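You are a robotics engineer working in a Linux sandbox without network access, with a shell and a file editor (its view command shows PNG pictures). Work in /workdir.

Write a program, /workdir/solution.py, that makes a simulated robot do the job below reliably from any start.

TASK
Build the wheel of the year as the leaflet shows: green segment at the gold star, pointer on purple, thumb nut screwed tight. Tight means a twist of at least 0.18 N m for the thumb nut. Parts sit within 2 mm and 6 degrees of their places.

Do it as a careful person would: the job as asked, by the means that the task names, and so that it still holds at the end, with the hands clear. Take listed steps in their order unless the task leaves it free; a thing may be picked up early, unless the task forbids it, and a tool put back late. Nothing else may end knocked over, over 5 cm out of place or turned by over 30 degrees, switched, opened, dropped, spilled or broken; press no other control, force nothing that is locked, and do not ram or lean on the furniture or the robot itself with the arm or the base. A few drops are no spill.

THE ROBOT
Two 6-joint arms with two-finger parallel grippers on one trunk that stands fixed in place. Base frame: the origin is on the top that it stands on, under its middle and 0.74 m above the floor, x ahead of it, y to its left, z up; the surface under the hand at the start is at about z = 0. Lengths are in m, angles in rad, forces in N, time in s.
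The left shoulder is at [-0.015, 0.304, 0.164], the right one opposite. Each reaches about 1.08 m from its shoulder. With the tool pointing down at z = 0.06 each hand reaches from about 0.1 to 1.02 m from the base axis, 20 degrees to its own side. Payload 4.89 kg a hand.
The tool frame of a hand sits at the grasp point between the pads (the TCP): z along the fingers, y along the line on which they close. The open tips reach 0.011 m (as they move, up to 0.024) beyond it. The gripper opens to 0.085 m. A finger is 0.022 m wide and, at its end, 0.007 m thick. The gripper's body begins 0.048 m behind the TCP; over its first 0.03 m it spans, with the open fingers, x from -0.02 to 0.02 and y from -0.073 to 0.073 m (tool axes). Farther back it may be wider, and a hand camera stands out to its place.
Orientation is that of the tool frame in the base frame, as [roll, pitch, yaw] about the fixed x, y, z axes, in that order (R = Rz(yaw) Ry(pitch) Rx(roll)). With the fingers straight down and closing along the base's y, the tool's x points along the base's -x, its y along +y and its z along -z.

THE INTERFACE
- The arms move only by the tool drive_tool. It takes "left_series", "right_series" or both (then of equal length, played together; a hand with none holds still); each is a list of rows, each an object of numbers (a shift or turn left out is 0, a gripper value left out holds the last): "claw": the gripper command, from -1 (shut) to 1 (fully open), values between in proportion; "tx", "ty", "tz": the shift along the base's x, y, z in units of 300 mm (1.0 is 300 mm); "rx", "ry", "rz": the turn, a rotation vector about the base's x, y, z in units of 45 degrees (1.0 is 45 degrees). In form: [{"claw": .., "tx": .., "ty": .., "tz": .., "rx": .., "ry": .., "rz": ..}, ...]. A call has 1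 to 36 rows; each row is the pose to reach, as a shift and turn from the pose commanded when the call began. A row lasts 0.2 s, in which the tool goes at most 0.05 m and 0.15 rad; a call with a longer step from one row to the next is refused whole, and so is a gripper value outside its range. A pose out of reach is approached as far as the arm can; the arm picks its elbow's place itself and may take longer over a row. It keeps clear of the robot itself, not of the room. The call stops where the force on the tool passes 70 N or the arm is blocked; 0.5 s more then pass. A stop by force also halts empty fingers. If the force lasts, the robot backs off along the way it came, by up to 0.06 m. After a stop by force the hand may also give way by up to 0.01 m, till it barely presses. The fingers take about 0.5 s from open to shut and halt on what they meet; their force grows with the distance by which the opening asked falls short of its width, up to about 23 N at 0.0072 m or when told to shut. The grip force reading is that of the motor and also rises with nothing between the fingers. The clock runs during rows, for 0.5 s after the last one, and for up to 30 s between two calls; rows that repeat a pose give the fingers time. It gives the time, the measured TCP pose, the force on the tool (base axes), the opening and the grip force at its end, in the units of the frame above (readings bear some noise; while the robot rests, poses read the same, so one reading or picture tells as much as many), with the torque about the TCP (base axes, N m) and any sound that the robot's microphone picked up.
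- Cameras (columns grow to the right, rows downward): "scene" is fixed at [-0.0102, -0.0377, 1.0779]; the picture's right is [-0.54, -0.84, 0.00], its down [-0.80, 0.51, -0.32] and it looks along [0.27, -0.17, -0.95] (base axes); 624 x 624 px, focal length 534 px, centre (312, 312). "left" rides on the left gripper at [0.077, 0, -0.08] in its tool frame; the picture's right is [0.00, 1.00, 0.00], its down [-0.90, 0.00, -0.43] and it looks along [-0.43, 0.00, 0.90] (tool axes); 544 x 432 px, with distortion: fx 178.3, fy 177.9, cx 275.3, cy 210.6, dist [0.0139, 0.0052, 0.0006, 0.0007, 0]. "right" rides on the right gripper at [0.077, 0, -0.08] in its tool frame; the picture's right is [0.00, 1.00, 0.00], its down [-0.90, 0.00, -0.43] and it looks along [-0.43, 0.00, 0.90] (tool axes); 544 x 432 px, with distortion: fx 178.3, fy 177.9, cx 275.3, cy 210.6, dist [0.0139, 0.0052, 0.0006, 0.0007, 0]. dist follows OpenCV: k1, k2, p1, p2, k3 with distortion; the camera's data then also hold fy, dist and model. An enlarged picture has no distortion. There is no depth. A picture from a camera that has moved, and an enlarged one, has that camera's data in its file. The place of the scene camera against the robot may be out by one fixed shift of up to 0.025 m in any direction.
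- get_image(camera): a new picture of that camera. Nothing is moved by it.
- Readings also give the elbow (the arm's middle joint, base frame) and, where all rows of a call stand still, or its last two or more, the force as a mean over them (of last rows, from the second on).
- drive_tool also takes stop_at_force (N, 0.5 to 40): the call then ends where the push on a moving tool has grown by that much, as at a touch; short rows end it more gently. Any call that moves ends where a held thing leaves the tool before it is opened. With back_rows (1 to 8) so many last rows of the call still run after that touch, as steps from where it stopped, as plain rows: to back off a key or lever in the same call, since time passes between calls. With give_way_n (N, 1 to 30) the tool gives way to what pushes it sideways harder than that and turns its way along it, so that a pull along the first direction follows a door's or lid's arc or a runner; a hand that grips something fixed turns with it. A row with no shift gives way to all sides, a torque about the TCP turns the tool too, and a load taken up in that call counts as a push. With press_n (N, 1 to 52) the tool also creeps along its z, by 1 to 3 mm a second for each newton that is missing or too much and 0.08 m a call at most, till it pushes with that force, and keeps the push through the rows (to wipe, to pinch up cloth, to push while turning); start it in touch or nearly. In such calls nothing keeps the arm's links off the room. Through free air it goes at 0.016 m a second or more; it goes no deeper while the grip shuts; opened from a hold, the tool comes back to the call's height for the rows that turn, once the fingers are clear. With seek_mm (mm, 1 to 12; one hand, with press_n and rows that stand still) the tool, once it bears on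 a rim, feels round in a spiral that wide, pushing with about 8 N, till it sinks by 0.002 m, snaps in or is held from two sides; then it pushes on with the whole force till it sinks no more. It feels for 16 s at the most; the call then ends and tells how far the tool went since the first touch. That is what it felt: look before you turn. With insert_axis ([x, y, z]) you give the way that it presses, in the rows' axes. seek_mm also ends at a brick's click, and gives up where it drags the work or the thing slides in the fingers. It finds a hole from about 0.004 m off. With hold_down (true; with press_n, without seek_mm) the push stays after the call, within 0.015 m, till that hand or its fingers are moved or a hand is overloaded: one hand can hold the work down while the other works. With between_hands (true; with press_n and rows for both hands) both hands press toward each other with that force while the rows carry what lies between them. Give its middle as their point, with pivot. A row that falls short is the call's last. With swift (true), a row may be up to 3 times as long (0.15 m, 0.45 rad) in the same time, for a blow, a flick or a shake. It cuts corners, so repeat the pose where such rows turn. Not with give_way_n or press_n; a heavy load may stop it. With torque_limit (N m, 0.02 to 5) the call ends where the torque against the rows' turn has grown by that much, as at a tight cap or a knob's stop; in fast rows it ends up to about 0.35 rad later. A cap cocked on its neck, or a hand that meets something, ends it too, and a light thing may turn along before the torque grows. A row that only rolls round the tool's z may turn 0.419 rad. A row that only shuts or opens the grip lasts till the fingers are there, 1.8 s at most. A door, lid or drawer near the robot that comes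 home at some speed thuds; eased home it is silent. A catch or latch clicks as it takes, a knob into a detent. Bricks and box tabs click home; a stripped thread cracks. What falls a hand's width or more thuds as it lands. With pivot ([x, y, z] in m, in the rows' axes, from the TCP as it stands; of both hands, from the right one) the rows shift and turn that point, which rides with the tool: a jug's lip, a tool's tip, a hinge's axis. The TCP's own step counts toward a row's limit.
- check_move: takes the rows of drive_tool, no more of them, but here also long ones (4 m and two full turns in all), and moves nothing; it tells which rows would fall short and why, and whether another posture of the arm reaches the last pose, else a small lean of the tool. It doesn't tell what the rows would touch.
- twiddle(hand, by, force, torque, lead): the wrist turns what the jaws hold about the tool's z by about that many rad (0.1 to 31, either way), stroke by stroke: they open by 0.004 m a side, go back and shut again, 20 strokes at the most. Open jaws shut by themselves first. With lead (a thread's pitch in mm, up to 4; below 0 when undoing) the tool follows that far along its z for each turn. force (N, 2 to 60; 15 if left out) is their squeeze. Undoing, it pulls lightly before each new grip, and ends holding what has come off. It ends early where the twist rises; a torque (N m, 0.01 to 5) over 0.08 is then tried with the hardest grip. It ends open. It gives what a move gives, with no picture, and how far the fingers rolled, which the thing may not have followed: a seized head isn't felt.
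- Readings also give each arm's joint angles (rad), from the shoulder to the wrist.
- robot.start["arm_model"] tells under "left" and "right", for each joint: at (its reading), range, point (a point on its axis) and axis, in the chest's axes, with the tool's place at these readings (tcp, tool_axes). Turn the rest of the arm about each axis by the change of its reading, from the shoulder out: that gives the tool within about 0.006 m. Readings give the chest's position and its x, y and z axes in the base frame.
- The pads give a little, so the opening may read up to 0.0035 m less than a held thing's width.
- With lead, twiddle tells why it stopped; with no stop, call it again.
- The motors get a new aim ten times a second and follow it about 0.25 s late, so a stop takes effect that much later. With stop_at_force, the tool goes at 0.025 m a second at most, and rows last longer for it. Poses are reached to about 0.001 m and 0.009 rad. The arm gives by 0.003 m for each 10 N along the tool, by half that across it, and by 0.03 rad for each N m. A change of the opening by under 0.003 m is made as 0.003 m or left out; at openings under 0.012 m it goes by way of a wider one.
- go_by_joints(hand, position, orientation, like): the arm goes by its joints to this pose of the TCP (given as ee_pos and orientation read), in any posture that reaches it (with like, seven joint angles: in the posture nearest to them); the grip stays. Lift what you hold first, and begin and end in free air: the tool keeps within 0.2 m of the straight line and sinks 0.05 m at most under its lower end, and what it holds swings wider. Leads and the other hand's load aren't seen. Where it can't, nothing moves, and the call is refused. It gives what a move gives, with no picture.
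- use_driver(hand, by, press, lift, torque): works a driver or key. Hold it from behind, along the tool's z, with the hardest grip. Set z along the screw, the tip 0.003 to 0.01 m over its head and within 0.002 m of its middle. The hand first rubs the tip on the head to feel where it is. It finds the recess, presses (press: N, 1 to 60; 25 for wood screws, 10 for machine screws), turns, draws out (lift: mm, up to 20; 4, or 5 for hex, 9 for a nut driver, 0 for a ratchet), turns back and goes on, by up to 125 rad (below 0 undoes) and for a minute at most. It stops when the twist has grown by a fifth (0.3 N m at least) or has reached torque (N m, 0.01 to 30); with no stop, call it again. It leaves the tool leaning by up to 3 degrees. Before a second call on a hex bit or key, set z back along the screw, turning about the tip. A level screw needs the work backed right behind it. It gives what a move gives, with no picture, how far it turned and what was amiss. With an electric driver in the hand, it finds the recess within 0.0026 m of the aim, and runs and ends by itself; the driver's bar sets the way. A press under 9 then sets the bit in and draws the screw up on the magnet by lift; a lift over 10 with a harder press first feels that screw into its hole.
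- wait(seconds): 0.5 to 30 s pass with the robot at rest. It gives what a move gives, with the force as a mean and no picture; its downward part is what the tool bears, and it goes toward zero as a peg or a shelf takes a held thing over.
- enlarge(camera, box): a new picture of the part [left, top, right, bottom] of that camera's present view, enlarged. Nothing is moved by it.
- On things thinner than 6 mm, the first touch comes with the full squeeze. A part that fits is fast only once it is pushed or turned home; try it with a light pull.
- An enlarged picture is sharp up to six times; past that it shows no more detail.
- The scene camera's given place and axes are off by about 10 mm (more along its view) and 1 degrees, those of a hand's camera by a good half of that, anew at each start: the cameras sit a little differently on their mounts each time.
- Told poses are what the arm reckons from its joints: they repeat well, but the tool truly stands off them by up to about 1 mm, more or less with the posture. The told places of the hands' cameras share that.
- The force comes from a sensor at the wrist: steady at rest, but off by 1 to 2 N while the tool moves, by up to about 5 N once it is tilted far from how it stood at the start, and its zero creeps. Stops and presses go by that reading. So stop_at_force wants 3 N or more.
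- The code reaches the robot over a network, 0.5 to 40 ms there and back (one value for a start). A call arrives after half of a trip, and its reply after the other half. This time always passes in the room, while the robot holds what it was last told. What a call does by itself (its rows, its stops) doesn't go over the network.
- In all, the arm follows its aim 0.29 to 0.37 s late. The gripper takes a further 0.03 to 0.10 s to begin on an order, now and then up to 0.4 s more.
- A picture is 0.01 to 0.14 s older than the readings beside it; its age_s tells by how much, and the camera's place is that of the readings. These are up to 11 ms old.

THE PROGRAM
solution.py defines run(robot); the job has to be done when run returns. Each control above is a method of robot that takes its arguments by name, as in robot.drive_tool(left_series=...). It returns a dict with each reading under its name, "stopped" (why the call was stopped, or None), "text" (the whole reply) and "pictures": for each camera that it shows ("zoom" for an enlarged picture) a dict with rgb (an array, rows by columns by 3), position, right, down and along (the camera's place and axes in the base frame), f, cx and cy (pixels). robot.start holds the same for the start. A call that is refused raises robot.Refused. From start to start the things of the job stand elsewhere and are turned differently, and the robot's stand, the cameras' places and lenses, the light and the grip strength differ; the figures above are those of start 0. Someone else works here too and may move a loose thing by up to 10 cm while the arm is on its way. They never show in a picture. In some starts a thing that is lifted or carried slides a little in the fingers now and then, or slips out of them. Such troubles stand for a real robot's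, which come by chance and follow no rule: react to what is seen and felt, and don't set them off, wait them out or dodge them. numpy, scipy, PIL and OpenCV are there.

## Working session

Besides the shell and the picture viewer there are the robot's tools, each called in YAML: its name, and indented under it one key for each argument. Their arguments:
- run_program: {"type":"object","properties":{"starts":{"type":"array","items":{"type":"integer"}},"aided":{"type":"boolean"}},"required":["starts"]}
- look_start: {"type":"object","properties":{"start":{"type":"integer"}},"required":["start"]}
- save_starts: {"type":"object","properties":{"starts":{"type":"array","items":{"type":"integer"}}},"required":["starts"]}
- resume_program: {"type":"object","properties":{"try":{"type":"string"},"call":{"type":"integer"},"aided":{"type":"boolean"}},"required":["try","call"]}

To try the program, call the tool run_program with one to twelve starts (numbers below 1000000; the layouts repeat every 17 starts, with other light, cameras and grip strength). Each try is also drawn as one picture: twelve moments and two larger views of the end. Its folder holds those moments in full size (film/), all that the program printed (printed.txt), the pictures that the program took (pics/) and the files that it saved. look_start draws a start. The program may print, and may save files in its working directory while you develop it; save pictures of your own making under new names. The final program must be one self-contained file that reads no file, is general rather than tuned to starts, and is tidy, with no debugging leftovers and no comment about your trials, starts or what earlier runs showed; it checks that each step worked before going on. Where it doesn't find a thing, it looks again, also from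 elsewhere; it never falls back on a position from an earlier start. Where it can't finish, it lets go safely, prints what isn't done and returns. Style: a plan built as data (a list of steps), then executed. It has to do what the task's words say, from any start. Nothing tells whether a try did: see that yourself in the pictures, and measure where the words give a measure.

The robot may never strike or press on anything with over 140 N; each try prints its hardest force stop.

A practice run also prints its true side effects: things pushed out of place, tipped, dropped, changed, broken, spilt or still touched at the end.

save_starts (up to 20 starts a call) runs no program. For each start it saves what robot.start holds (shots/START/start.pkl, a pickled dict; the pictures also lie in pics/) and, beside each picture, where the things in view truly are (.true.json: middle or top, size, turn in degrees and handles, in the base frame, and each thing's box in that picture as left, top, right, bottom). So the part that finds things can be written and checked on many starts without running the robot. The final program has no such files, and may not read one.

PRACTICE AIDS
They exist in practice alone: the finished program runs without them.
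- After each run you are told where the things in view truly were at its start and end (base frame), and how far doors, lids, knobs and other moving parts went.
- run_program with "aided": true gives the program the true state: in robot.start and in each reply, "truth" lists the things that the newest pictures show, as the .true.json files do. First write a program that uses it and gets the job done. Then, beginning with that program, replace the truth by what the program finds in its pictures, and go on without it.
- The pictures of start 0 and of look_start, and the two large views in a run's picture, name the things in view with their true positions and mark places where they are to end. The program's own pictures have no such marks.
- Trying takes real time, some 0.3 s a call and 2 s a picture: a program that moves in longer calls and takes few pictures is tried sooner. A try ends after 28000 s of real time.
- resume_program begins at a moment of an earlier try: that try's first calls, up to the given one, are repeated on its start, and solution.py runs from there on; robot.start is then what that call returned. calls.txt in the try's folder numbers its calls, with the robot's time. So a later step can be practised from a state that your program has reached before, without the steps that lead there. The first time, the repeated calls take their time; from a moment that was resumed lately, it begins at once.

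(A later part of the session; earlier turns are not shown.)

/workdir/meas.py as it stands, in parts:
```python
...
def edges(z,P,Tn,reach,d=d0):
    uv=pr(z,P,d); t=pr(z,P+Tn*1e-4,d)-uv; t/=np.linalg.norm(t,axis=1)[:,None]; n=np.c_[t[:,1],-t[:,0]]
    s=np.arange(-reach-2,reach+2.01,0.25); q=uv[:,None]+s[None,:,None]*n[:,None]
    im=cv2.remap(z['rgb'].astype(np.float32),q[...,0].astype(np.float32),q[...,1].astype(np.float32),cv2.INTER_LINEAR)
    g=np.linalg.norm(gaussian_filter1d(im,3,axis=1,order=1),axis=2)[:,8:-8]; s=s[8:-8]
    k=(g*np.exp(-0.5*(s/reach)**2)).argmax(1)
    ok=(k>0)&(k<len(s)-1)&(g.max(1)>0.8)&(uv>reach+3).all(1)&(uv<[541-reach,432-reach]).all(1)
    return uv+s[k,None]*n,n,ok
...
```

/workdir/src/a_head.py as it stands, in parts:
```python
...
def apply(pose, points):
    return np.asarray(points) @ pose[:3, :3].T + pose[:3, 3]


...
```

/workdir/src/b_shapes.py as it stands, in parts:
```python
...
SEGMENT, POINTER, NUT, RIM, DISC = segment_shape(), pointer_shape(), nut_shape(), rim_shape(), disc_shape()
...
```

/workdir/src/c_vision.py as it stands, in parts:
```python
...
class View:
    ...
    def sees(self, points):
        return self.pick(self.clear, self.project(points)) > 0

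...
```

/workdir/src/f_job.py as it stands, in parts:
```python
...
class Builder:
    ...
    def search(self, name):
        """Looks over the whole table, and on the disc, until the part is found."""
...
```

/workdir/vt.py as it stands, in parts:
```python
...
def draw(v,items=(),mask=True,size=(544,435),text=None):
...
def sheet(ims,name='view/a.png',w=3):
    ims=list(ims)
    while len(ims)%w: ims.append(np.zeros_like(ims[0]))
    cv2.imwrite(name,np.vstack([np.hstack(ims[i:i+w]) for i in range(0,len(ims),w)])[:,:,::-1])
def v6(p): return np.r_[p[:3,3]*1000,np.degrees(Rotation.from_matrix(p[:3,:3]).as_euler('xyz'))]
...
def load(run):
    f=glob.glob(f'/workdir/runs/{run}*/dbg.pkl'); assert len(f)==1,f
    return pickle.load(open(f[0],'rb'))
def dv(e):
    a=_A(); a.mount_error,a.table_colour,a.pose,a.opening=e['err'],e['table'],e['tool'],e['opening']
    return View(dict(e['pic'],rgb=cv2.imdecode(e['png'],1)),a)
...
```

run_program:
  starts: [37,28,24,32,25,33]
  aided: true

```text
start 37: the program ran to its end; ended at 622 s after 320 calls; force stops 0; side effects: none; picture: runs/013_start37/film.png
truly, at the start (base frame, m): slate disc middle [0.27, 0.055, 0.027], turned -93.0 degrees; yule segment middle [0.223, -0.154, 0.008], turned 68.0 degrees; imbolc segment middle [0.376, 0.364, 0.008], turned -130.0 degrees; ostara segment middle [0.312, -0.263, 0.008], turned 38.0 degrees; litha segment middle [0.332, 0.248, 0.008], turned -93.0 degrees; lammas segment middle [0.022, -0.193, 0.008], turned 30.0 degrees; mabon segment middle [0.171, 0.355, 0.008], turned 94.0 degrees; samhain segment middle [0.387, -0.159, 0.008], turned -80.0 degrees; pointer middle [0.483, 0.283, 0.005], turned -39.0 degrees; thumb nut middle [0.42, -0.262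, 0.009], turned -60.0 degrees; leaflet middle [0.629, -0.018, 0.133], turned -106.0 degrees; glitter jar middle [0.51, -0.5, 0.026], turned -90.0 degrees
truly, at the end (base frame, m): slate disc middle [0.269, 0.054, 0.027], turned -93.0 degrees; yule segment middle [0.346, 0.05, 0.024], turned -93.0 degrees; imbolc segment middle [0.321, -0.003, 0.024], turned -138.0 degrees; ostara segment middle [0.265, -0.023, 0.024], turned 177.0 degrees; beltane segment middle [0.212, 0.003, 0.024], turned 132.0 degrees; litha segment middle [0.192, 0.058, 0.024], turned 87.0 degrees; lammas segment middle [0.218, 0.112, 0.024], turned 42.0 degrees; mabon segment middle [0.274, 0.131, 0.024], turned -3.0 degrees; samhain segment middle [0.327, 0.105, 0.024], turned -48.0 degrees; pointer middle [0.288, 0.071, 0.038], turned -48.0 degrees; thumb nut middle [0.269, 0.054, 0.051], turned -82.0 degrees; pigment bottle middle [0.37, -0.55, 0.061], turned -98.0 degrees; pigment bottle middle [0.45, -0.57, 0.061], turned -90.0 degrees; glitter jar middle [0.51, -0.5, 0.026], turned -90.0 degrees; journal middle [0.39, 0.64, 0.009], turned -101.0 degrees
The wheel is built: segments and pointer seen in place, thumb nut tight.
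real 1153 s, 70 views

start 28: the program ran to its end; ended at 705 s after 394 calls; force stops 0; side effects: none; picture: runs/013_start28/film.png
truly, at the start (base frame, m): slate disc middle [0.289, 0.002, 0.027], turned -98.0 degrees; yule segment middle [0.035, -0.115, 0.008], turned 3.0 degrees; imbolc segment middle [0.38, 0.345, 0.008], turned -80.0 degrees; beltane segment middle [0.198, 0.206, 0.008], turned -93.0 degrees; litha segment middle [0.3, 0.236, 0.008], turned -114.0 degrees; lammas segment middle [0.16, -0.322, 0.008], turned -44.0 degrees; mabon segment middle [0.173, 0.364, 0.008], turned 17.0 degrees; samhain segment middle [0.302, -0.201, 0.008], turned -109.0 degrees; pointer middle [0.381, 0.208, 0.005], turned 168.0 degrees; thumb nut middle [0.447, -0.218, 0.009], turned -117.0 degrees; leaflet middle [0.595, -0.096, 0.133], turned -94.0 degrees; glitter jar middle [0.51, -0.55, 0.026], turned -90.0 degrees; pigment bottle middle [0.45, -0.62, 0.061], turned -90.0 degrees; pigment bottle middle [0.37, -0.6, 0.061], turned -98.0 degrees
truly, at the end (base frame, m): slate disc middle [0.288, 0.001, 0.027], turned -98.0 degrees; yule segment middle [0.365, -0.01, 0.024], turned -98.0 degrees; imbolc segment middle [0.335, -0.061, 0.024], turned -143.0 degrees; ostara segment middle [0.278, -0.076, 0.024], turned 172.0 degrees; beltane segment middle [0.227, -0.046, 0.024], turned 127.0 degrees; litha segment middle [0.212, 0.011, 0.024], turned 82.0 degrees; lammas segment middle [0.242, 0.062, 0.024], turned 37.0 degrees; mabon segment middle [0.299, 0.077, 0.024], turned -8.0 degrees; samhain segment middle [0.349, 0.047, 0.024], turned -53.0 degrees; pointer middle [0.308, 0.016, 0.038], turned -53.0 degrees; thumb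 nut middle [0.288, 0.001, 0.051], turned -142.0 degrees; pigment bottle middle [0.37, -0.6, 0.061], turned -98.0 degrees; glitter jar middle [0.51, -0.55, 0.026], turned -90.0 degrees; pigment bottle middle [0.45, -0.62, 0.061], turned -90.0 degrees; journal middle [0.39, 0.591, 0.009], turned -101.0 degrees; leaflet middle [0.595, -0.096, 0.133], turned -94.0 degrees
mount green - the part was not where it had been seen
mount green - the part has slipped from the fingers
The wheel is built: segments and pointer seen in place, thumb nut tight.
real 1260 s, 84 views

start 24: the program ran to its end; ended at 596 s after 299 calls; force stops 0; side effects: none; picture: runs/013_start24/film.png
truly, at the start (base frame, m): slate disc middle [0.271, 0.01, 0.027], turned -87.0 degrees; yule segment middle [0.195, -0.209, 0.008], turned -82.0 degrees; imbolc segment middle [0.383, 0.314, 0.008], turned 4.0 degrees; ostara segment middle [0.491, -0.298, 0.008], turned 74.0 degrees; beltane segment middle [0.161, 0.213, 0.008], turned 152.0 degrees; litha segment middle [0.455, 0.108, 0.008], turned -70.0 degrees; lammas segment middle [0.177, -0.338, 0.008], turned 30.0 degrees; mabon segment middle [0.139, 0.298, 0.008], turned 6.0 degrees; samhain segment middle [0.359, -0.221, 0.008], turned -106.0 degrees; pointer middle [0.428, 0.215, 0.005], turned 91.0 degrees; thumb nut middle [0.443, -0.164, 0.009], turned 131.0 degrees; leaflet middle [0.641, 0.043, 0.133], turned -84.0 degrees; glitter jar middle [0.51, -0.55, 0.026], turned -90.0 degrees; pigment bottle middle [0.45, -0.62, 0.061], turned -90.0 degrees; pigment bottle middle [0.37, -0.6, 0.061], turned -98.0 degrees
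truly, at the end (base frame, m): slate disc middle [0.27, 0.009, 0.027], turned -87.0 degrees; yule segment middle [0.347, 0.013, 0.024], turned -87.0 degrees; imbolc segment middle [0.327, -0.042, 0.024], turned -132.0 degrees; ostara segment middle [0.274, -0.068, 0.024], turned -177.0 degrees; beltane segment middle [0.218, -0.048, 0.024], turned 138.0 degrees; litha segment middle [0.194, 0.005, 0.024], turned 93.0 degrees; lammas segment middle [0.213, 0.061, 0.024], turned 48.0 degrees; mabon segment middle [0.266, 0.086, 0.024], turned 3.0 degrees; samhain segment middle [0.322, 0.066, 0.024], turned -42.0 degrees; pointer middle [0.287, 0.027, 0.038], turned -43.0 degrees; thumb nut middle [0.27, 0.009, 0.051], turned 113.0 degrees; pigment bottle middle [0.37, -0.6, 0.061], turned -98.0 degrees; glitter jar middle [0.51, -0.55, 0.026], turned -90.0 degrees; pigment bottle middle [0.45, -0.62, 0.061], turned -90.0 degrees; journal middle [0.39, 0.591, 0.009], turned -101.0 degrees
mount green - the part was not where it had been seen
The wheel is built: segments and pointer seen in place, thumb nut tight.
real 1152 s, 75 views

start 32: the program ran to its end; ended at 777 s after 444 calls; force stops 0; side effects: none; picture: runs/013_start32/film.png
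truly, at the start (base frame, m): slate disc middle [0.227, 0.002, 0.027], turned -97.0 degrees; imbolc segment middle [0.282, 0.349, 0.008], turned -126.0 degrees; ostara segment middle [0.272, -0.311, 0.008], turned -112.0 degrees; litha segment middle [0.247, 0.233, 0.008], turned -71.0 degrees; lammas segment middle [0.019, -0.29, 0.008], turned 173.0 degrees; mabon segment middle [0.027, 0.292, 0.008], turned -25.0 degrees; samhain segment middle [0.278, -0.199, 0.008], turned -93.0 degrees; pointer middle [0.515, 0.228, 0.005], turned 3.0 degrees; thumb nut middle [0.357, -0.19, 0.009], turned -79.0 degrees; leaflet middle [0.533, -0.081, 0.133], turned -98.0 degrees
truly, at the end (base frame, m): slate disc middle [0.226, 0.001, 0.027], turned -97.0 degrees; yule segment middle [0.303, -0.009, 0.024], turned -97.0 degrees; imbolc segment middle [0.273, -0.06, 0.024], turned -142.0 degrees; ostara segment middle [0.216, -0.075, 0.024], turned 172.0 degrees; beltane segment middle [0.165, -0.046, 0.024], turned 128.0 degrees; litha segment middle [0.149, 0.01, 0.024], turned 83.0 degrees; lammas segment middle [0.179, 0.062, 0.024], turned 38.0 degrees; mabon segment middle [0.236, 0.077, 0.024], turned -7.0 degrees; samhain segment middle [0.287, 0.048, 0.024], turned -52.0 degrees; pointer middle [0.245, 0.016, 0.038], turned -52.0 degrees; thumb nut middle [0.226, 0.001, 0.051], turned -103.0 degrees; glitter jar middle [0.41, -0.55, 0.026], turned -90.0 degrees; pigment bottle middle [0.35, -0.62, 0.061], turned -90.0 degrees; pigment bottle middle [0.27, -0.6, 0.061], turned -98.0 degrees; journal middle [0.29, 0.591, 0.009], turned -101.0 degrees; leaflet middle [0.533, -0.081, 0.133], turned -98.0 degrees
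mount yellow - the part has slipped from the fingers
mount blue - the part has slipped from the fingers
The wheel is built: segments and pointer seen in place, thumb nut tight.
real 1470 s, 86 views

start 25: the program ran to its end; ended at 630 s after 474 calls; force stops 0; side effects: none; picture: runs/013_start25/film.png
truly, at the start (base frame, m): slate disc middle [0.361, 0.009, 0.027], turned -90.0 degrees; yule segment middle [0.104, -0.155, 0.008], turned -108.0 degrees; imbolc segment middle [0.383, 0.357, 0.008], turned -63.0 degrees; ostara segment middle [0.453, -0.333, 0.008], turned -150.0 degrees; beltane segment middle [0.114, 0.207, 0.008], turned 166.0 degrees; litha segment middle [0.311, 0.235, 0.008], turned -72.0 degrees; lammas segment middle [0.151, -0.31, 0.008], turned -78.0 degrees; samhain segment middle [0.367, -0.198, 0.008], turned -105.0 degrees; pointer middle [0.461, 0.246, 0.005], turned 147.0 degrees; thumb nut middle [0.452, -0.198, 0.009], turned 23.0 degrees; leaflet middle [0.675, 0.03, 0.133], turned -95.0 degrees; glitter jar middle [0.51, -0.55, 0.026], turned -90.0 degrees; pigment bottle middle [0.45, -0.62, 0.061], turned -90.0 degrees; pigment bottle middle [0.37, -0.6, 0.061], turned -98.0 degrees
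truly, at the end (base frame, m): slate disc middle [0.36, 0.009, 0.027], turned -90.0 degrees; yule segment middle [0.437, 0.008, 0.024], turned -91.0 degrees; imbolc segment middle [0.414, -0.046, 0.024], turned -135.0 degrees; ostara segment middle [0.36, -0.069, 0.024], turned 179.0 degrees; beltane segment middle [0.306, -0.046, 0.024], turned 134.0 degrees; litha segment middle [0.284, 0.009, 0.024], turned 90.0 degrees; lammas segment middle [0.306, 0.064, 0.024], turned 44.0 degrees; mabon segment middle [0.361, 0.086, 0.024], turned -1.0 degrees; samhain segment middle [0.415, 0.063, 0.024], turned -45.0 degrees; pointer middle [0.378, 0.026, 0.038], turned -46.0 degrees; thumb nut middle [0.36, 0.009, 0.051], turned 5.0 degrees; pigment bottle middle [0.37, -0.6, 0.061], turned -98.0 degrees; glitter jar middle [0.51, -0.55, 0.026], turned -90.0 degrees; pigment bottle middle [0.45, -0.62, 0.061], turned -90.0 degrees; journal middle [0.39, 0.591, 0.009], turned -101.0 degrees
mount blue - the part was not where it had been seen
mount blue - the part was not where it had been seen
The wheel is built: segments and pointer seen in place, thumb nut tight.
real 1215 s, 88 views

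start 33: the program ran to its end; ended at 651 s after 356 calls; force stops 0; side effects: none; picture: runs/013_start33/film.png
truly, at the start (base frame, m): slate disc middle [0.329, -0.048, 0.027], turned -92.0 degrees; yule segment middle [0.187, -0.243, 0.008], turned -46.0 degrees; imbolc segment middle [0.382, 0.285, 0.008], turned -86.0 degrees; ostara segment middle [0.412, -0.398, 0.008], turned 103.0 degrees; beltane segment middle [0.189, 0.215, 0.008], turned -164.0 degrees; litha segment middle [0.298, 0.166, 0.008], turned -65.0 degrees; lammas segment middle [0.217, -0.444, 0.008], turned -100.0 degrees; mabon segment middle [0.231, 0.333, 0.008], turned 47.0 degrees; samhain segment middle [0.289, -0.259, 0.008], turned -97.0 degrees; pointer middle [0.405, 0.179, 0.005], turned -176.0 degrees; thumb nut middle [0.44, -0.221, 0.009], turned -131.0 degrees; glitter jar middle [0.51, -0.6, 0.026], turned -90.0 degrees; pigment bottle middle [0.45, -0.67, 0.061], turned -90.0 degrees; pigment bottle middle [0.37, -0.65, 0.061], turned -98.0 degrees; leaflet middle [0.642, -0.151, 0.133], turned -76.0 degrees
truly, at the end (base frame, m): slate disc middle [0.327, -0.049, 0.027], turned -92.0 degrees; yule segment middle [0.404, -0.051, 0.024], turned -92.0 degrees; imbolc segment middle [0.38, -0.105, 0.024], turned -136.0 degrees; ostara segment middle [0.325, -0.126, 0.024], turned 178.0 degrees; beltane segment middle [0.272, -0.102, 0.024], turned 133.0 degrees; litha segment middle [0.251, -0.047, 0.024], turned 89.0 degrees; lammas segment middle [0.275, 0.007, 0.024], turned 44.0 degrees; mabon segment middle [0.33, 0.028, 0.024], turned -2.0 degrees; samhain segment middle [0.383, 0.004, 0.024], turned -47.0 degrees; pointer middle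 [0.345, -0.032, 0.038], turned -47.0 degrees; thumb nut middle [0.327, -0.049, 0.051], turned -150.0 degrees; journal middle [0.39, 0.54, 0.009], turned -101.0 degrees; pigment bottle middle [0.37, -0.65, 0.061], turned -98.0 degrees; glitter jar middle [0.51, -0.6, 0.026], turned -90.0 degrees; pigment bottle middle [0.45, -0.67, 0.061], turned -90.0 degrees; leaflet middle [0.642, -0.151, 0.133], turned -76.0 degrees
mount orange - the part has slipped from the fingers
The wheel is built: segments and pointer seen in place, thumb nut tight.
real 1204 s, 81 views
```

```bash
cd /workdir && cat > summ.py <<'E'
import sys,re,glob
for d in sorted(glob.glob(f'/workdir/runs/{sys.argv[1]}*')):
    print('##',d.split('/')[-1]); line=''; minq={}
    for l in open(d+'/log.txt'):
        t=l.split()
        if '== mount' in l or '== tighten' in l or '== inspect' in l: print(line) if line else 0; line=f'{t[0]} {t[3] if t[2]=="mount" else t[2]}:'
        elif '   mount' in l: print(l.strip())
        elif '   grip' in l: m=re.search(r'grip (\w)\w+ \[(.*?)\] (\S+)',l); v=m[2].split(', '); line+=f' {m[1]}(lean {abs(float(v[4])):.0f},w{m[3][2:]})'
        elif 'lower_home' in l: line+=' low%s'%re.search(r'\[.*?, .*?, (.*?)\]',l)[1]
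        elif 'line_up/' in l: line+=' adj'
        elif '== set_down' in l or '== find_' in l or '== search' in l: line+=' '+t[2].upper()
        elif 'left the tool' in l: line+=' SLIP@%s %s'%(t[3],re.search(r'\[.*?\]',l)[0])
        elif 'last part' in l: line+=' found'+re.search(r'\[.*?\]',l)[0]
        elif '!!' in l and t[2]!='plan_grip': line+=' !!'+l.split('(',1)[1][1:45]
        elif 'twidd' in l: line+=' tw(%s,%s)'%(re.search(r'rolled: (\S+)',l)[1],'T' if 'torque asked' in l else '')
        elif 'REFUSED' in l: line+=' '+l[:150]
        if 'fit#' in l:
            q=float(re.search(r'q=(\S+)',l)[1]); k=t[2]
            if k=='nut_height': line+=' h%s'%re.search(r'\[.*?, .*?, (.*?),',l)[1]
            if k=='measure_hold':
                dd=[float(x) for x in re.search(r' d \[(.*?)\]',l)[1].split(',')]
                if max(map(abs,dd[:3]))>2 or max(map(abs,dd[3:]))>3: line+=f' slid{dd}'
            minq.setdefault(k,[]).append(q)
        if 'sound' in l or 'heard' in l or 'thud' in l or 'crack' in l: line+=' SOUND '+l[-80:].strip()
        m=re.search(r' F \[(.*?)\]',l)
        if m and max(abs(float(x)) for x in m[1].split(','))>6: line+=f' F[{m[1]}]@{t[3]}'
    print(line); print('   q:',{k:sorted(v)[:3] for k,v in minq.items()})
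E
python3 summ.py 013
```

```text
## 013_start24
37.7    mount [-2.7, 1.8, 8.1, -0.1, 0.1, -0.0] disc [270.7, 10.0, 0.1, 0.0, 0.0, 3.0] missing [] 10
76.7    mount [-0.2, 6.9, 1.7, -0.2, -0.5, -0.4] disc [272.0, 9.5, -0.0, 0.0, 0.0, 3.0] missing [] 10
76.7 green: l(lean 0,w05) FIND_AGAIN found[265.1, -264.9, 0.0, 0.0, 0.0, -81.7] !!the part was not where it had been seen')

100.7 green: l(lean 0,w05) adj low38.6
127.2 white: l(lean 0,w05) low49.4 low39.4
153.4 yellow: r(lean 0,w05) low39.6
184.6 pink: r(lean 0,w05) low39.7
218.0 orange: l(lean 0,w05) low38.6
251.3 red: l(lean 0,w05) adj low39.3
287.4 blue: r(lean 30,w05) low42.3
323.1 purple: r(lean 0,w05) adj low39.1
344.3 inspect:
346.2 pointer: l(lean 0,w036) adj low63.2 low57.1 F[-1.1, 5.7, 8.1]@lower_home/place
393.8 nut: r(lean 0,w03) low76.9 tw(6.283,)
442.9 tighten: h49.0 tw(17.977,) h45.3 tw(13.753,T) h42.5
589.9 inspect:
   q: {'check_place': [0.0, 0.88, 0.9], 'measure_hold': [0.9, 0.91, 0.92], 'fit_disc': [0.74, 0.76, 0.77], 'is_seated': [0.75, 0.75, 0.77], 'nut_height': [0.82, 0.91, 0.92]}
## 013_start25
39.4    mount [-0.8, -0.7, 7.5, 0.2, 0.1, 0.2] disc [361.4, 9.1, 0.1, 0.0, 0.0, -0.3] missing ['pink'] 9
79.4    mount [2.6, 0.5, -4.6, -0.0, -0.0, 0.2] disc [361.5, 9.5, -0.0, 0.0, 0.0, -0.4] missing [] 10
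79.4 green: r(lean 0,w05) low38.3
102.5 white: l(lean 0,w05) low39.3
133.4 yellow: r(lean 0,w05) low38.7
157.4 pink: r(lean 0,w05) low38.7
190.7 orange: l(lean 0,w05) low39.0
224.7 red: l(lean 15,w05) low41.6
265.1 blue: r(lean 30,w05) FIND_AGAIN found[306.5, -45.2, 16.0, -0.0, -0.0, 134.7] !!the part was not where it had been seen')

284.9 blue: SEARCH r(lean 30,w05) FIND_AGAIN found[524.8, -544.4, 0.0, 0.0, -0.0, -0.0] !!the part was not where it had been seen')

317.4 blue: SEARCH r(lean 0,w05) low39.4
362.3 purple: r(lean 0,w05) adj low39.3
385.2 inspect:
387.2 pointer: l(lean 0,w036) low64.3 low57.2
421.1 nut: r(lean 0,w03) low76.0 tw(6.283,)
472.6 tighten: h49.0 tw(17.977,) h45.6 tw(13.701,T) h42.5
623.2 inspect:
   q: {'check_place': [0.04, 0.18, 0.81], 'measure_hold': [0.86, 0.91, 0.95], 'fit_disc': [0.8, 0.81, 0.82], 'is_seated': [0.74, 0.75, 0.79], 'nut_height': [0.91, 0.91, 0.97]}
## 013_start28
40.3    mount [6.9, 0.7, -6.4, -0.4, -0.5, 0.4] disc [288.9, 2.0, -0.1, 0.0, 0.0, -7.8] missing [] 10
80.6    mount [-2.8, 2.8, -7.8, 0.3, -0.3, 0.4] disc [289.7, 1.2, -0.1, 0.0, 0.0, -7.8] missing [] 10
80.6 green: r(lean 0,w05) FIND_AGAIN found[-24.2, -180.6, 0.0, 0.0, 0.0, -10.0] !!the part was not where it had been seen')

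92.7 green: l(lean 0,w05) SLIP@pick/fetch [-25.2, -180.0, 48.2] !!the part has slipped from the fingers')

120.4 green: FIND_AGAIN found[-23.7, -178.8, 0.0, 0.0, 0.0, -9.4] l(lean 0,w05) adj low39.8
154.3 white: l(lean 0,w05) low38.9
179.4 yellow: r(lean 0,w05) low39.2
209.0 pink: r(lean 0,w05) low39.2
246.7 orange: l(lean 0,w05) low38.9
278.9 red: l(lean 0,w071) SET_DOWN r(lean 0,w05) low39.1
357.5 blue: r(lean 30,w071) F[3.9, -4.2, -11.0]@pick/fetch SET_DOWN l(lean 0,w05) adj low39.1
432.5 purple: r(lean 0,w05) adj low39.1
461.5 inspect:
463.5 pointer: l(lean 0,w036) adj low63.3 low57.3
493.2 nut: r(lean 0,w03) adj low76.2 tw(6.283,)
547.0 tighten: h49.0 tw(17.453,) h45.6 tw(14.556,T) h43.0
697.7 inspect:
   q: {'check_place': [0.02, 0.79, 0.87], 'measure_hold': [0.85, 0.87, 0.87], 'fit_disc': [0.76, 0.76, 0.77], 'is_seated': [0.77, 0.78, 0.8], 'nut_height': [0.82, 0.83, 0.91]}
## 013_start32
39.0    mount [0.3, -1.8, 0.2, 0.1, -0.3, 0.6] disc [226.6, 1.1, 0.0, 0.0, 0.0, -7.0] missing ['pink', 'blue'] 8
79.0    mount [-0.5, 4.5, -13.0, -0.4, -0.1, 0.2] disc [225.8, 2.7, -0.2, 0.0, 0.0, -7.1] missing [] 10
79.0 green: l(lean 0,w05) adj low39.2
114.7 white: r(lean 0,w05) slid[-0.1, -0.9, -4.0, -0.0, 0.0, -0.1] low42.8
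151.3 yellow: l(lean 0,w05) SLIP@travel/place [271.5, -312.5, 48.2] !!the part has slipped from the fingers')

174.6 yellow: FIND_AGAIN found[270.1, -311.1, 0.0, 0.0, 0.0, -111.5] l(lean 0,w05) adj low39.5
210.9 pink: r(lean 0,w05) slid[0.5, 0.2, -3.7, 0.0, 0.2, 0.4] low42.7
244.4 orange: l(lean 0,w05) low39.0
279.1 red: l(lean 0,w071) SET_DOWN r(lean 0,w05) adj low39.8
362.3 blue: r(lean 30,w071) SLIP@pick/fetch [32.0, 288.9, 46.6] !!the part has slipped from the fingers')

398.1 blue: FIND_AGAIN found[22.4, 295.9, 0.0, 0.0, 0.0, -20.4] r(lean 30,w071) SET_DOWN l(lean 0,w05) adj low38.7
482.0 purple: r(lean 0,w05) slid[-0.1, 0.0, -7.1, -0.0, -0.0, 0.2] adj low55.3 low44.9 F[-4.5, 4.2, 8.9]@lower_home/place
531.0 inspect:
533.0 pointer: l(lean 0,w036) slid[1.8, -1.5, 1.2, 0.0, 3.9, 0.3] adj low58.0
565.1 nut: r(lean 0,w03) adj low76.8 tw(6.283,)
618.2 tighten: h49.3 tw(17.279,) h45.8 tw(14.591,T) h42.7
770.3 inspect:
   q: {'check_place': [0.9, 0.93, 0.94], 'measure_hold': [0.9, 0.92, 0.92], 'fit_disc': [0.61, 0.66, 0.71], 'is_seated': [0.64, 0.65, 0.77], 'nut_height': [0.88, 0.91, 0.91]}
## 013_start33
38.0    mount [2.6, -0.5, 4.6, 0.1, 0.4, 0.4] disc [329.2, -48.8, 0.1, 0.0, 0.0, -1.4] missing ['yellow', 'red'] 8
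77.9    mount [2.1, -5.0, 1.7, 0.7, 0.1, -0.1] disc [329.3, -47.5, 0.0, 0.0, 0.0, -1.5] missing [] 10
77.9 green: l(lean 0,w05) adj low48.6 low39.2
119.0 white: l(lean 0,w05) low39.1
140.2 yellow: r(lean 0,w05) adj low39.1
172.9 pink: r(lean 0,w05) adj low40.1
207.2 orange: l(lean 0,w05) SLIP@travel/place [299.1, 146.6, 71.3] !!the part has slipped from the fingers')

229.7 orange: FIND_AGAIN found[298.7, 167.3, 0.0, 0.0, 0.0, -67.8] l(lean 0,w05) low39.0
263.0 red: l(lean 15,w071) SET_DOWN r(lean 0,w05) slid[2.1, 0.5, -0.4, -0.0, -0.1, -0.2] adj low39.6
348.0 blue: r(lean 0,w05) adj low40.0
385.8 purple: r(lean 0,w05) adj low39.6
407.9 inspect:
409.9 pointer: l(lean 0,w036) slid[-2.1, -0.4, 0.7, -0.0, 0.7, 0.3] low64.5 low58.1
441.1 nut: r(lean 0,w03) adj adj low76.8 tw(6.283,)
494.2 tighten: h49.4 tw(17.977,) h45.5 tw(13.893,T) h42.5
644.5 inspect:
   q: {'check_place': [0.93, 0.94, 0.96], 'measure_hold': [0.85, 0.87, 0.89], 'fit_disc': [0.74, 0.74, 0.77], 'is_seated': [0.71, 0.73, 0.75], 'nut_height': [0.81, 0.91, 0.96]}
## 013_start37
38.2    mount [-4.1, -0.6, -3.4, 0.1, -0.1, 0.4] disc [268.5, 54.5, -0.0, 0.0, 0.0, -3.2] missing ['pink'] 10
77.8    mount [0.2, 3.8, -5.7, -0.4, -0.2, -0.0] disc [269.1, 55.5, -0.1, 0.0, 0.0, -3.3] missing [] 10
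77.8 green: r(lean 0,w05) low39.0
101.0 white: l(lean 0,w05) adj low39.3
133.8 yellow: r(lean 0,w05) low39.2
162.4 pink: r(lean 0,w05) low38.8
200.0 orange: l(lean 0,w05) low39.6
233.2 red: l(lean 0,w05) low39.7
267.2 blue: r(lean 30,w071) SET_DOWN l(lean 0,w05) low39.3
350.6 purple: r(lean 0,w05) low48.7 low38.9
383.6 inspect:
385.6 pointer: l(lean 0,w036) low64.5 low57.9
411.2 nut: r(lean 0,w03) low76.8 tw(6.283,)
463.1 tighten: h48.7 tw(17.802,) h44.7 tw(14.12,T) h42.7
614.5 inspect:
   q: {'check_place': [0.88, 0.95, 0.95], 'measure_hold': [0.77, 0.8, 0.81], 'fit_disc': [0.58, 0.62, 0.62], 'is_seated': [0.56, 0.62, 0.74], 'nut_height': [0.86, 0.88, 0.89]}
```

```bash
cd /workdir && awk '/== mount blue/{f=1} /== mount purple/{f=0} f' runs/013_start25/log.txt | grep -v "  check:" | cut -c1-190 | head -60; echo; awk '/== mount blue/{f=1} /== set_down/&&f{exit} f' runs/013_start28/log.txt | grep -v "  check:" | cut -c1-190; python3 -c "
from vt import *
L=load('013_start25')['log']; last=None
for i,e in enumerate(L):
    t=e['truth'].get('mabon segment')
    if t and (t['centre'],t['yaw'])!=last: last=(t['centre'],t['yaw']); print(i,e['t'],e['tag'],last)
"
```

```text
 265.1 == mount blue real 392
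 265.1 == plan_grip blue real 392
 272.8 drive l park/work_with 35 [-140.7, 258.4, 359.9] w 0.0624 F [0.0, -0.3, 0.5] j6 0.003  
 275.3 drive l park/work_with 9 [-389.6, 400.9, 359.9] w 0.0624 F [0.2, 0.3, 0.0] j6 0.0  
 280.6 drive r unpark/work_with 23 [283.8, -138.3, 359.7] w 0.0624 F [-0.5, -0.6, -0.4] j6 0.003  
 280.6    grip right [6.4, -0.0, 25.7, 0.0, 30.0, 0.0] 0.05 part [191.3, 421.4, -0.0, -0.0, -0.0, -10.6] (-0.46-0.43j)
 284.9 drive r travel/pick 17 [196.9, 420.3, 91.2] w 0.0624 F [-0.4, -0.3, 2.3] j6 1.258  
 284.9   fit#46 check_place SEGMENT q=0.18 [192.9, 420.4, -0.0, -0.0, -0.0, -10.3] d [1.7, -0.6, -0.0, -0.0, -0.0, 0.4]
 284.9 == find_again real 415
 284.9    last part [306.5, -45.2, 16.0, -0.0, -0.0, 134.7] {(np.float64(0.21), np.float64(0.17), np.float64(0.42)): 1.0, (np.float64(0.04), np.float64(0.23), np.float64(0.17)): 1.0, (np.flo
 284.9 !! mount Setback('the part was not where it had been seen')
 284.9 == mount blue real 443
 284.9 == search blue real 443
 291.8 drive r travel/visit 22 [280.1, -219.8, 339.3] w 0.0624 F [-0.4, -0.3, 0.0] j6 2.475  
 296.9 drive r travel/visit 16 [479.7, -250.1, 340.0] w 0.0624 F [-0.8, -0.5, -0.6] j6 0.386  
 300.5 drive r travel/visit 9 [420.2, -550.1, 340.5] w 0.0624 F [-0.7, -0.5, -0.3] j6 -0.106  
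 308.1 drive r travel/visit 28 [299.7, 340.1, 339.7] w 0.0624 F [-0.8, -0.7, -0.1] j6 0.698  
 308.1 == plan_grip blue real 480
 308.1    grip right [6.4, -0.0, 25.7, 0.0, 30.0, 0.0] 0.05 part [190.9, 430.1, -0.0, 0.0, -0.0, -10.6] (-0.46-0.44j)
 311.7 drive r travel/pick 8 [197.3, 428.9, 91.4] w 0.0624 F [-0.1, 0.1, 2.6] j6 1.262  
 311.7   fit#55 check_place SEGMENT q=0.94 [190.7, 430.2, -0.0, 0.0, 0.0, -10.6] d [-0.2, 0.1, -0.0, 0.0, 0.0, -0.0]
 313.1 drive r pick/fetch 3 [197.4, 428.9, 46.8] w 0.0653 F [-0.5, -0.1, 2.0] j6 1.262  
 313.1   fit#56 check_place SEGMENT q=0.04 [190.3, 432.2, -0.0, 0.0, 0.0, -13.4] d [-0.7, 1.8, 0.0, -0.0, 0.0, -2.8]
 313.1 == find_again real 488
 317.4 drive r travel/visit 14 [198.9, 412.6, 199.6] w 0.0653 F [-1.2, -0.1, -0.7] j6 2.407  
 317.4    last part [524.8, -544.4, 0.0, 0.0, -0.0, -0.0] {(np.float64(0.41), np.float64(-0.23), np.float64(0.42)): 0.6231884057971014}
 317.4 !! mount Setback('the part was not where it had been seen')
 317.4 == mount blue real 530
 317.4 == search blue real 530
 322.5 drive r travel/visit 18 [279.6, -220.6, 339.7] w 0.0653 F [-0.3, -0.5, -0.6] j6 2.464  
 327.6 drive r travel/visit 16 [480.5, -250.3, 340.1] w 0.0653 F [-0.9, -0.4, -0.4] j6 0.389  
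 331.3 drive r travel/visit 9 [419.4, -549.9, 340.0] w 0.0653 F [-1.0, -0.2, -0.7] j6 -0.11  
 338.8 drive r travel/visit 28 [299.7, 340.5, 339.6] w 0.0653 F [-0.4, -1.0, -0.7] j6 0.696  
 338.8 == plan_grip blue real 564
 338.8    grip right [-0.0, -0.0, 23.0, 0.0, 0.0, 180.0] 0.05 part [217.3, 381.3, -0.0, -0.0, -0.0, -14.6] (-0.45-0.42j)
 345.2 drive r travel/pick 22 [217.5, 381.2, 88.4] w 0.0653 F [-0.7, -1.0, -0.7] j6 -1.676  
 345.2   fit#66 check_place SEGMENT q=1.00 [217.9, 381.6, -0.0, -0.0, -0.0, -14.4] d [0.5, 0.5, -0.0, -0.0, -0.0, 0.1]
 346.5 drive r pick/fetch 3 [217.7, 381.3, 43.9] w 0.0653 F [-0.5, -0.6, -0.6] j6 -1.682  
 346.5   fit#67 check_place SEGMENT q=0.99 [217.8, 381.5, -0.1, -0.0, -0.0, -14.3] d [-0.1, -0.1, -0.0, -0.0, -0.0, 0.1]
 348.7 drive r pick/fetch 7 [218.3, 382.1, 23.1] w 0.0653 F [-0.7, -0.9, -0.6] j6 -1.684  
 350.5 drive r set_opening/pick 1 [218.1, 381.7, 23.3] w 0.0499 F [-1.1, -0.3, -0.2] j6 -1.679  
 351.8 drive r pick/fetch 3 [217.9, 381.6, 48.0] w 0.0499 F [-0.6, -0.7, -0.9] j6 -1.679  
 356.1 drive r travel/place 18 [362.5, 86.0, 67.3] w 0.0499 F [-0.4, -0.4, -1.3] j6 -2.332  
 356.1   fit#68 measure_hold SEGMENT q=0.91 [362.6, 86.9, 44.1, 0.2, -0.3, -0.5] d [0.4, 1.2, 0.1, -0.0, -0.4, -0.1]
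 356.1   fit#68 fit_disc DISC q=0.84 [361.5, 9.8, -0.0, 0.0, 0.0, -0.4] d [0.3, 0.9, -0.0, -0.0, 0.0, -0.1]
 359.9 drive r lower_home/place 12 [362.1, 86.1, 39.4] w 0.0499 F [-0.9, -0.4, -0.1] j6 -2.332 stopped in row 12 (right hand): the force on the tool changed by as much as was asked 
 361.0 drive r set_opening/let_go 1 [362.1, 86.1, 39.4] w 0.0624 F [-0.8, -0.5, -1.0] j6 -2.33  
 362.3 drive r let_go/mount 3 [362.1, 86.0, 99.5] w 0.0624 F [-1.0, -0.9, -0.4] j6 -2.33  
 362.3   fit#69 is_seated SEGMENT q=0.79 [362.0, 87.1, 16.0, 0.0, 0.0, -0.7] d [-0.1, 0.3, -0.0, -0.0, -0.0, -0.4]

 357.5 == mount blue real 520
 357.5 == plan_grip blue real 520
 362.7 drive r stand_aside/work_with 22 [389.0, -387.1, 360.1] w 0.0623 F [0.4, 0.3, -0.6] j6 0.288  
 369.2 drive l park/work_with 29 [-389.9, 401.5, 359.7] w 0.0832 F [1.1, 0.2, 0.5] j6 0.0  
 374.8 drive l unpark/work_with 23 [284.6, 137.9, 360.4] w 0.0832 F [0.5, 0.4, 0.3] j6 -0.005  
 374.8 !! plan_grip OutOfReach('neither arm reaches the blue part')
 374.8 == plan_grip blue real 546
 380.3 drive l park/work_with 23 [-389.3, 401.5, 360.0] w 0.0832 F [1.2, 0.3, 0.3] j6 0.007  
 380.3    grip right [7.4, -1.1, 21.3, 0.0, 30.0, -67.5] 0.071 part [173.2, 363.1, 0.0, 0.0, 0.0, 16.9] (-0.47-0.42j)
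 386.3 drive r travel/pick 25 [179.8, 364.1, 85.9] w 0.0623 F [2.1, -2.3, -0.1] j6 2.044  
 386.3   fit#57 check_place SEGMENT q=0.87 [173.7, 363.2, -0.0, 0.0, 0.0, 16.8] d [0.5, -0.1, -0.0, 0.0, -0.0, -0.1]
 387.7 drive r pick/fetch 3 [181.7, 364.3, 42.7] w 0.0853 F [2.8, -2.0, 0.2] j6 2.04  
 387.7   fit#58 check_place SEGMENT q=0.88 [173.9, 363.1, -0.0, 0.0, -0.0, 17.3] d [0.2, -0.1, -0.0, 0.0, -0.0, 0.5]
 389.9 drive r pick/fetch 7 [181.7, 364.4, 21.1] w 0.0853 F [2.6, -2.1, 0.4] j6 2.04  
 391.7 drive r set_opening/pick 1 [181.8, 364.3, 21.3] w 0.0713 F [1.6, -2.4, 0.3] j6 2.04  
 393.1 drive r pick/fetch 3 [181.7, 363.9, 42.9] w 0.0713 F [3.9, -4.2, -11.0] j6 2.04  
0 15.5 sight_disc ([0.191, 0.43, 0.008], -11.0)
56 313.1 check_place ([0.217, 0.381, 0.008], -14.0)
68 356.1 line_up ([0.362, 0.087, 0.052], 0.0)
69 362.3 mount ([0.362, 0.087, 0.024], 0.0)
83 472.6 mount ([0.362, 0.087, 0.024], -1.0)
85 545.0 nut_height ([0.361, 0.086, 0.024], -1.0)
```

```bash
cd /workdir && awk '/^ 393.1/{f=1} f' runs/013_start28/log.txt | grep -v "  check:" | cut -c1-190 | head -14; grep -n "393\.\|391\.7" runs/013_start28/calls.txt | cut -c1-300 | head; python3 -c "
from vt import *
L=load('013_start25')['log']
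for i,e in enumerate(L[:30]):
    for nm,g,p,q in e['fits']:
        if nm=='SEGMENT' and np.hypot(*(p[:2,3]-(0.191,0.43)))<0.02: print(i,round(q,2),v6(p), dv(e).sees(apply(p,SEGMENT.edges[:,:3])).mean())
"; ls runs/013_start28 runs/013_start28/film
```

```text
 393.1 drive r pick/fetch 3 [181.7, 363.9, 42.9] w 0.0713 F [3.9, -4.2, -11.0] j6 2.04  
 393.1 == set_down real 572
 396.2 drive r travel/set_down 12 [262.6, 231.2, 49.5] w 0.0716 F [2.2, -2.7, 0.1] j6 1.798  
 398.5 drive r set_down/g 16 [262.7, 231.3, 38.2] w 0.0713 F [2.6, -2.8, 0.3] j6 1.806 stopped in row 9 (right hand): the force on the tool changed by as much as was asked 
 399.6 drive r set_opening/let_go 1 [262.6, 231.2, 38.2] w 0.0832 F [2.2, -2.7, -0.2] j6 1.806  
 401.2 drive r let_go/set_down 4 [262.8, 231.4, 98.2] w 0.0832 F [2.2, -2.9, -0.5] j6 1.806  
 401.2 == plan_grip blue real 584
 407.3 drive r stand_aside/work_with 27 [388.0, -387.5, 360.1] w 0.0832 F [1.1, 0.2, -0.7] j6 1.963  
 412.6 drive l unpark/work_with 23 [283.6, 137.7, 359.8] w 0.0832 F [0.9, 0.6, 0.4] j6 0.002  
 412.6    grip left [0.0, -0.0, 23.0, 0.0, 0.0, 0.0] 0.05 part [255.0, 230.0, 0.0, 0.0, 0.0, 16.9] (-0.5-0.45j)
 415.2 drive l travel/pick 9 [254.5, 230.6, 88.6] w 0.0832 F [0.8, 0.5, 0.7] j6 0.553  
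 415.2   fit#59 check_place SEGMENT q=0.99 [258.2, 223.1, -0.0, 0.0, -0.0, 19.6] d [1.1, -7.5, -0.0, 0.0, -0.0, 2.7]
 416.6 drive l pick/fetch 3 [258.5, 222.6, 43.4] w 0.0641 F [0.9, 0.5, 0.4] j6 0.623  
 416.6   fit#60 check_place SEGMENT q=1.00 [258.1, 223.2, -0.0, 0.0, -0.0, 19.6] d [-0.1, 0.1, -0.0, 0.0, -0.0, -0.0]
279:279 391.7 s drive_tool
280:280 393.1 s drive_tool
281:281 393.1 s check_move
6 1.0 [190.51 429.42  -0.     0.    -0.   -10.64] 0.5706806282722513
8 0.99 [190.91 429.52   0.     0.     0.   -10.61] 1.0
21 0.66 [191.35 421.37  -0.    -0.    -0.   -10.64] 0.3717277486910995
runs/013_start28:
calls.txt
dbg.pkl
film
film.png
log.txt
pics
printed.txt
solution.py

runs/013_start28/film:
00_0s.png
01_24s.png
02_49s.png
03_81s.png
04_110s.png
05_146s.png
06_184s.png
07_233s.png
08_291s.png
09_396s.png
10_493s.png
11_705s.png
```

```bash
cd /workdir && python3 -c "
from vt import *
L=load('013_start28')['log']
im=cv2.imread('runs/013_start28/film/09_396s.png')[:,:,::-1]; print(im.shape)
sheet([draw(dv(L[57]),size=(500,500)),draw(dv(L[58]),size=(500,500)),cv2.resize(im,(500,500))],w=3)
"; ls runs/013_start28/pics | sed -n 1,400p | grep -c .; ls runs/013_start28/pics | tail -5
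```

```text
(400, 640, 3)
174
426_zoom.png
435_zoom.json
435_zoom.png
438_zoom.json
438_zoom.png
```

View /workdir/view/a.png

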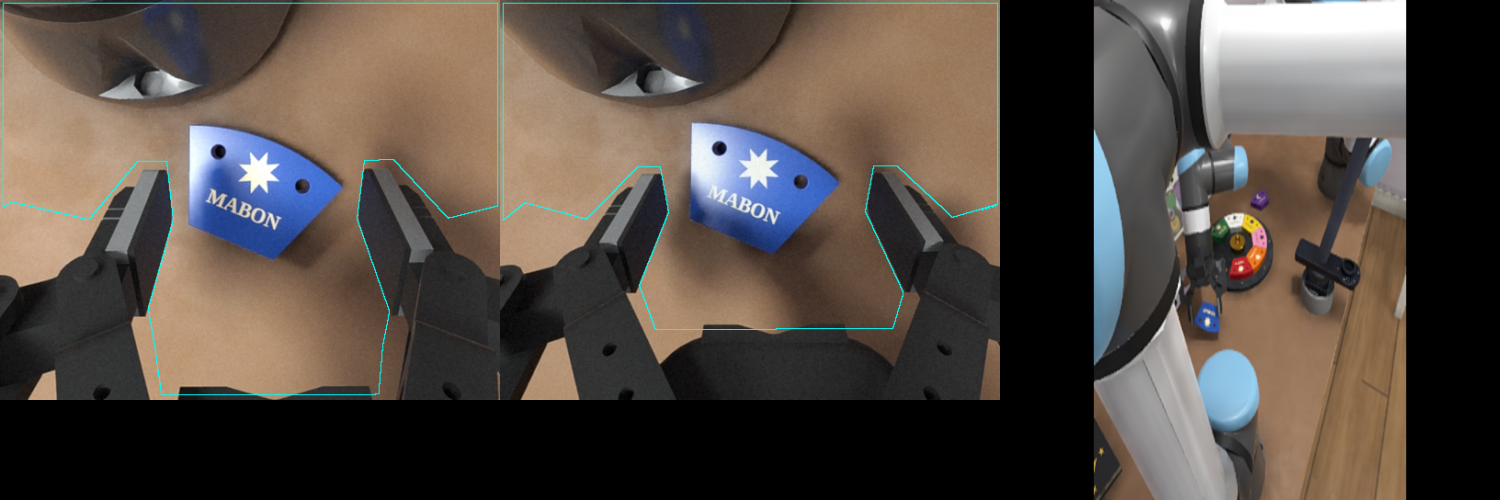

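```bash
cd /workdir && python3 -c "
from vt import *
for f in sorted(glob.glob('runs/01[13]*/dbg.pkl')):
    d=pickle.load(open(f,'rb'))
    print(f[5:16],[(v6(p)[:2].round().tolist(),np.round(c,2).item(),round(ce,1)) for p,c,ce in d['parts'] if p[2,3]<0.01], 'nut/pointer',[(np.round(c,2).item(),round(ce,1)) for p,c,ce in d['parts'] if p[2,3]>0.03])
    qs=[(round(q,2),v6(p)[:2].round().tolist()) for e in d['log'] if e['tag']=='look_both_ways' for nm,g,p,q in e['fits'] if nm=='NUT' and q>0.6]
    print('    ',qs)
"
```

```text
011_start22 [] nut/pointer [((0.13+0j), 7.5), ((0.55+0.42j), 4.2)]
     [(0.69, [614.0, -78.0]), (0.87, [386.0, -414.0]), (0.86, [387.0, -414.0]), (0.89, [387.0, -414.0])]
011_start34 [] nut/pointer [((0.55+0.4j), 5.9), ((0.09-0.02j), 6.2)]
     [(0.84, [389.0, -316.0]), (1.0, [388.0, -315.0]), (0.87, [386.0, -316.0]), (1.0, [387.0, -316.0]), (1.0, [386.0, -316.0])]
011_start37 [([386.0, -159.0], (-0-0.49j), 4.8), ([419.0, -262.0], (0.5+0.42j), 3.2), ([466.0, 265.0], (-0.02-0.04j), 5.0), ([170.0, 356.0], (-0.42-0.38j), 2.3)] nut/pointer []
     [(0.71, [420.0, -262.0]), (0.91, [419.0, -262.0]), (0.91, [419.0, -261.0]), (1.0, [419.0, -262.0]), (1.0, [419.0, -262.0])]
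011_start43 [] nut/pointer [((-0.01-0.05j), 6.3), ((0.51+0.42j), 5.0)]
     [(0.74, [457.0, -243.0]), (0.91, [456.0, -241.0]), (1.0, [456.0, -242.0]), (1.0, [456.0, -242.0])]
013_start24 [] nut/pointer [((0.55+0.44j), 5.2), ((0.17+0.04j), 7.3)]
     [(0.96, [442.0, -163.0]), (0.96, [442.0, -164.0]), (0.93, [443.0, -164.0]), (0.88, [443.0, -164.0]), (0.86, [443.0, -164.0])]
013_start25 [([525.0, -544.0], (0.19-0.14j), 0.6), ([473.0, -648.0], (0.07-0.08j), 0.6), ([373.0, -623.0], (-0.17-0.06j), 0.6)] nut/pointer [((0.45+0.43j), 7.9), ((-0.06-0.07j), 8.6)]
     [(0.93, [452.0, -198.0]), (0.97, [452.0, -198.0]), (0.94, [452.0, -198.0]), (0.98, [452.0, -198.0]), (1.0, [452.0, -198.0]), (0.98, [452.0, -197.0]), (1.0, [452.0, -198.0]), (0.62, [525.0, -544.0]), (1.0, [452.0, -198.0]), (0.94, [452.0, -197.0]), (1.0, [452.0, -197.0]), (1.0, [452.0, -198.0]), (1.0, [452.0, -198.0]), (0.64, [473.0, -648.0]), (0.93, [452.0, -197.0]), (0.65, [373.0, -623.0])]
013_start28 [] nut/pointer [((0.51+0.41j), 5.2), ((0.1+0.02j), 7.4)]
     [(0.84, [447.0, -217.0]), (0.94, [447.0, -217.0]), (0.94, [448.0, -218.0]), (1.0, [447.0, -218.0]), (1.0, [447.0, -218.0])]
013_start32 [] nut/pointer [((0.52+0.4j), 5.1), ((0.1+0.02j), 7.5)]
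     [(0.78, [357.0, -190.0]), (0.6, [504.0, -31.0]), (1.0, [357.0, -190.0]), (0.91, [356.0, -189.0]), (0.95, [356.0, -189.0]), (0.98, [356.0, -189.0])]
013_start33 [] nut/pointer [((0.51+0.42j), 5.3), ((0.1+0.04j), 7.4)]
     [(0.91, [440.0, -220.0]), (0.99, [441.0, -222.0]), (0.94, [440.0, -220.0]), (1.0, [441.0, -221.0]), (1.0, [441.0, -220.0])]
013_start37 [] nut/pointer [((0.5+0.41j), 5.0), ((-0.02-0.05j), 7.3)]
     [(0.72, [420.0, -263.0]), (0.87, [419.0, -262.0]), (0.9, [419.0, -261.0]), (1.0, [419.0, -262.0]), (1.0, [419.0, -262.0])]
```

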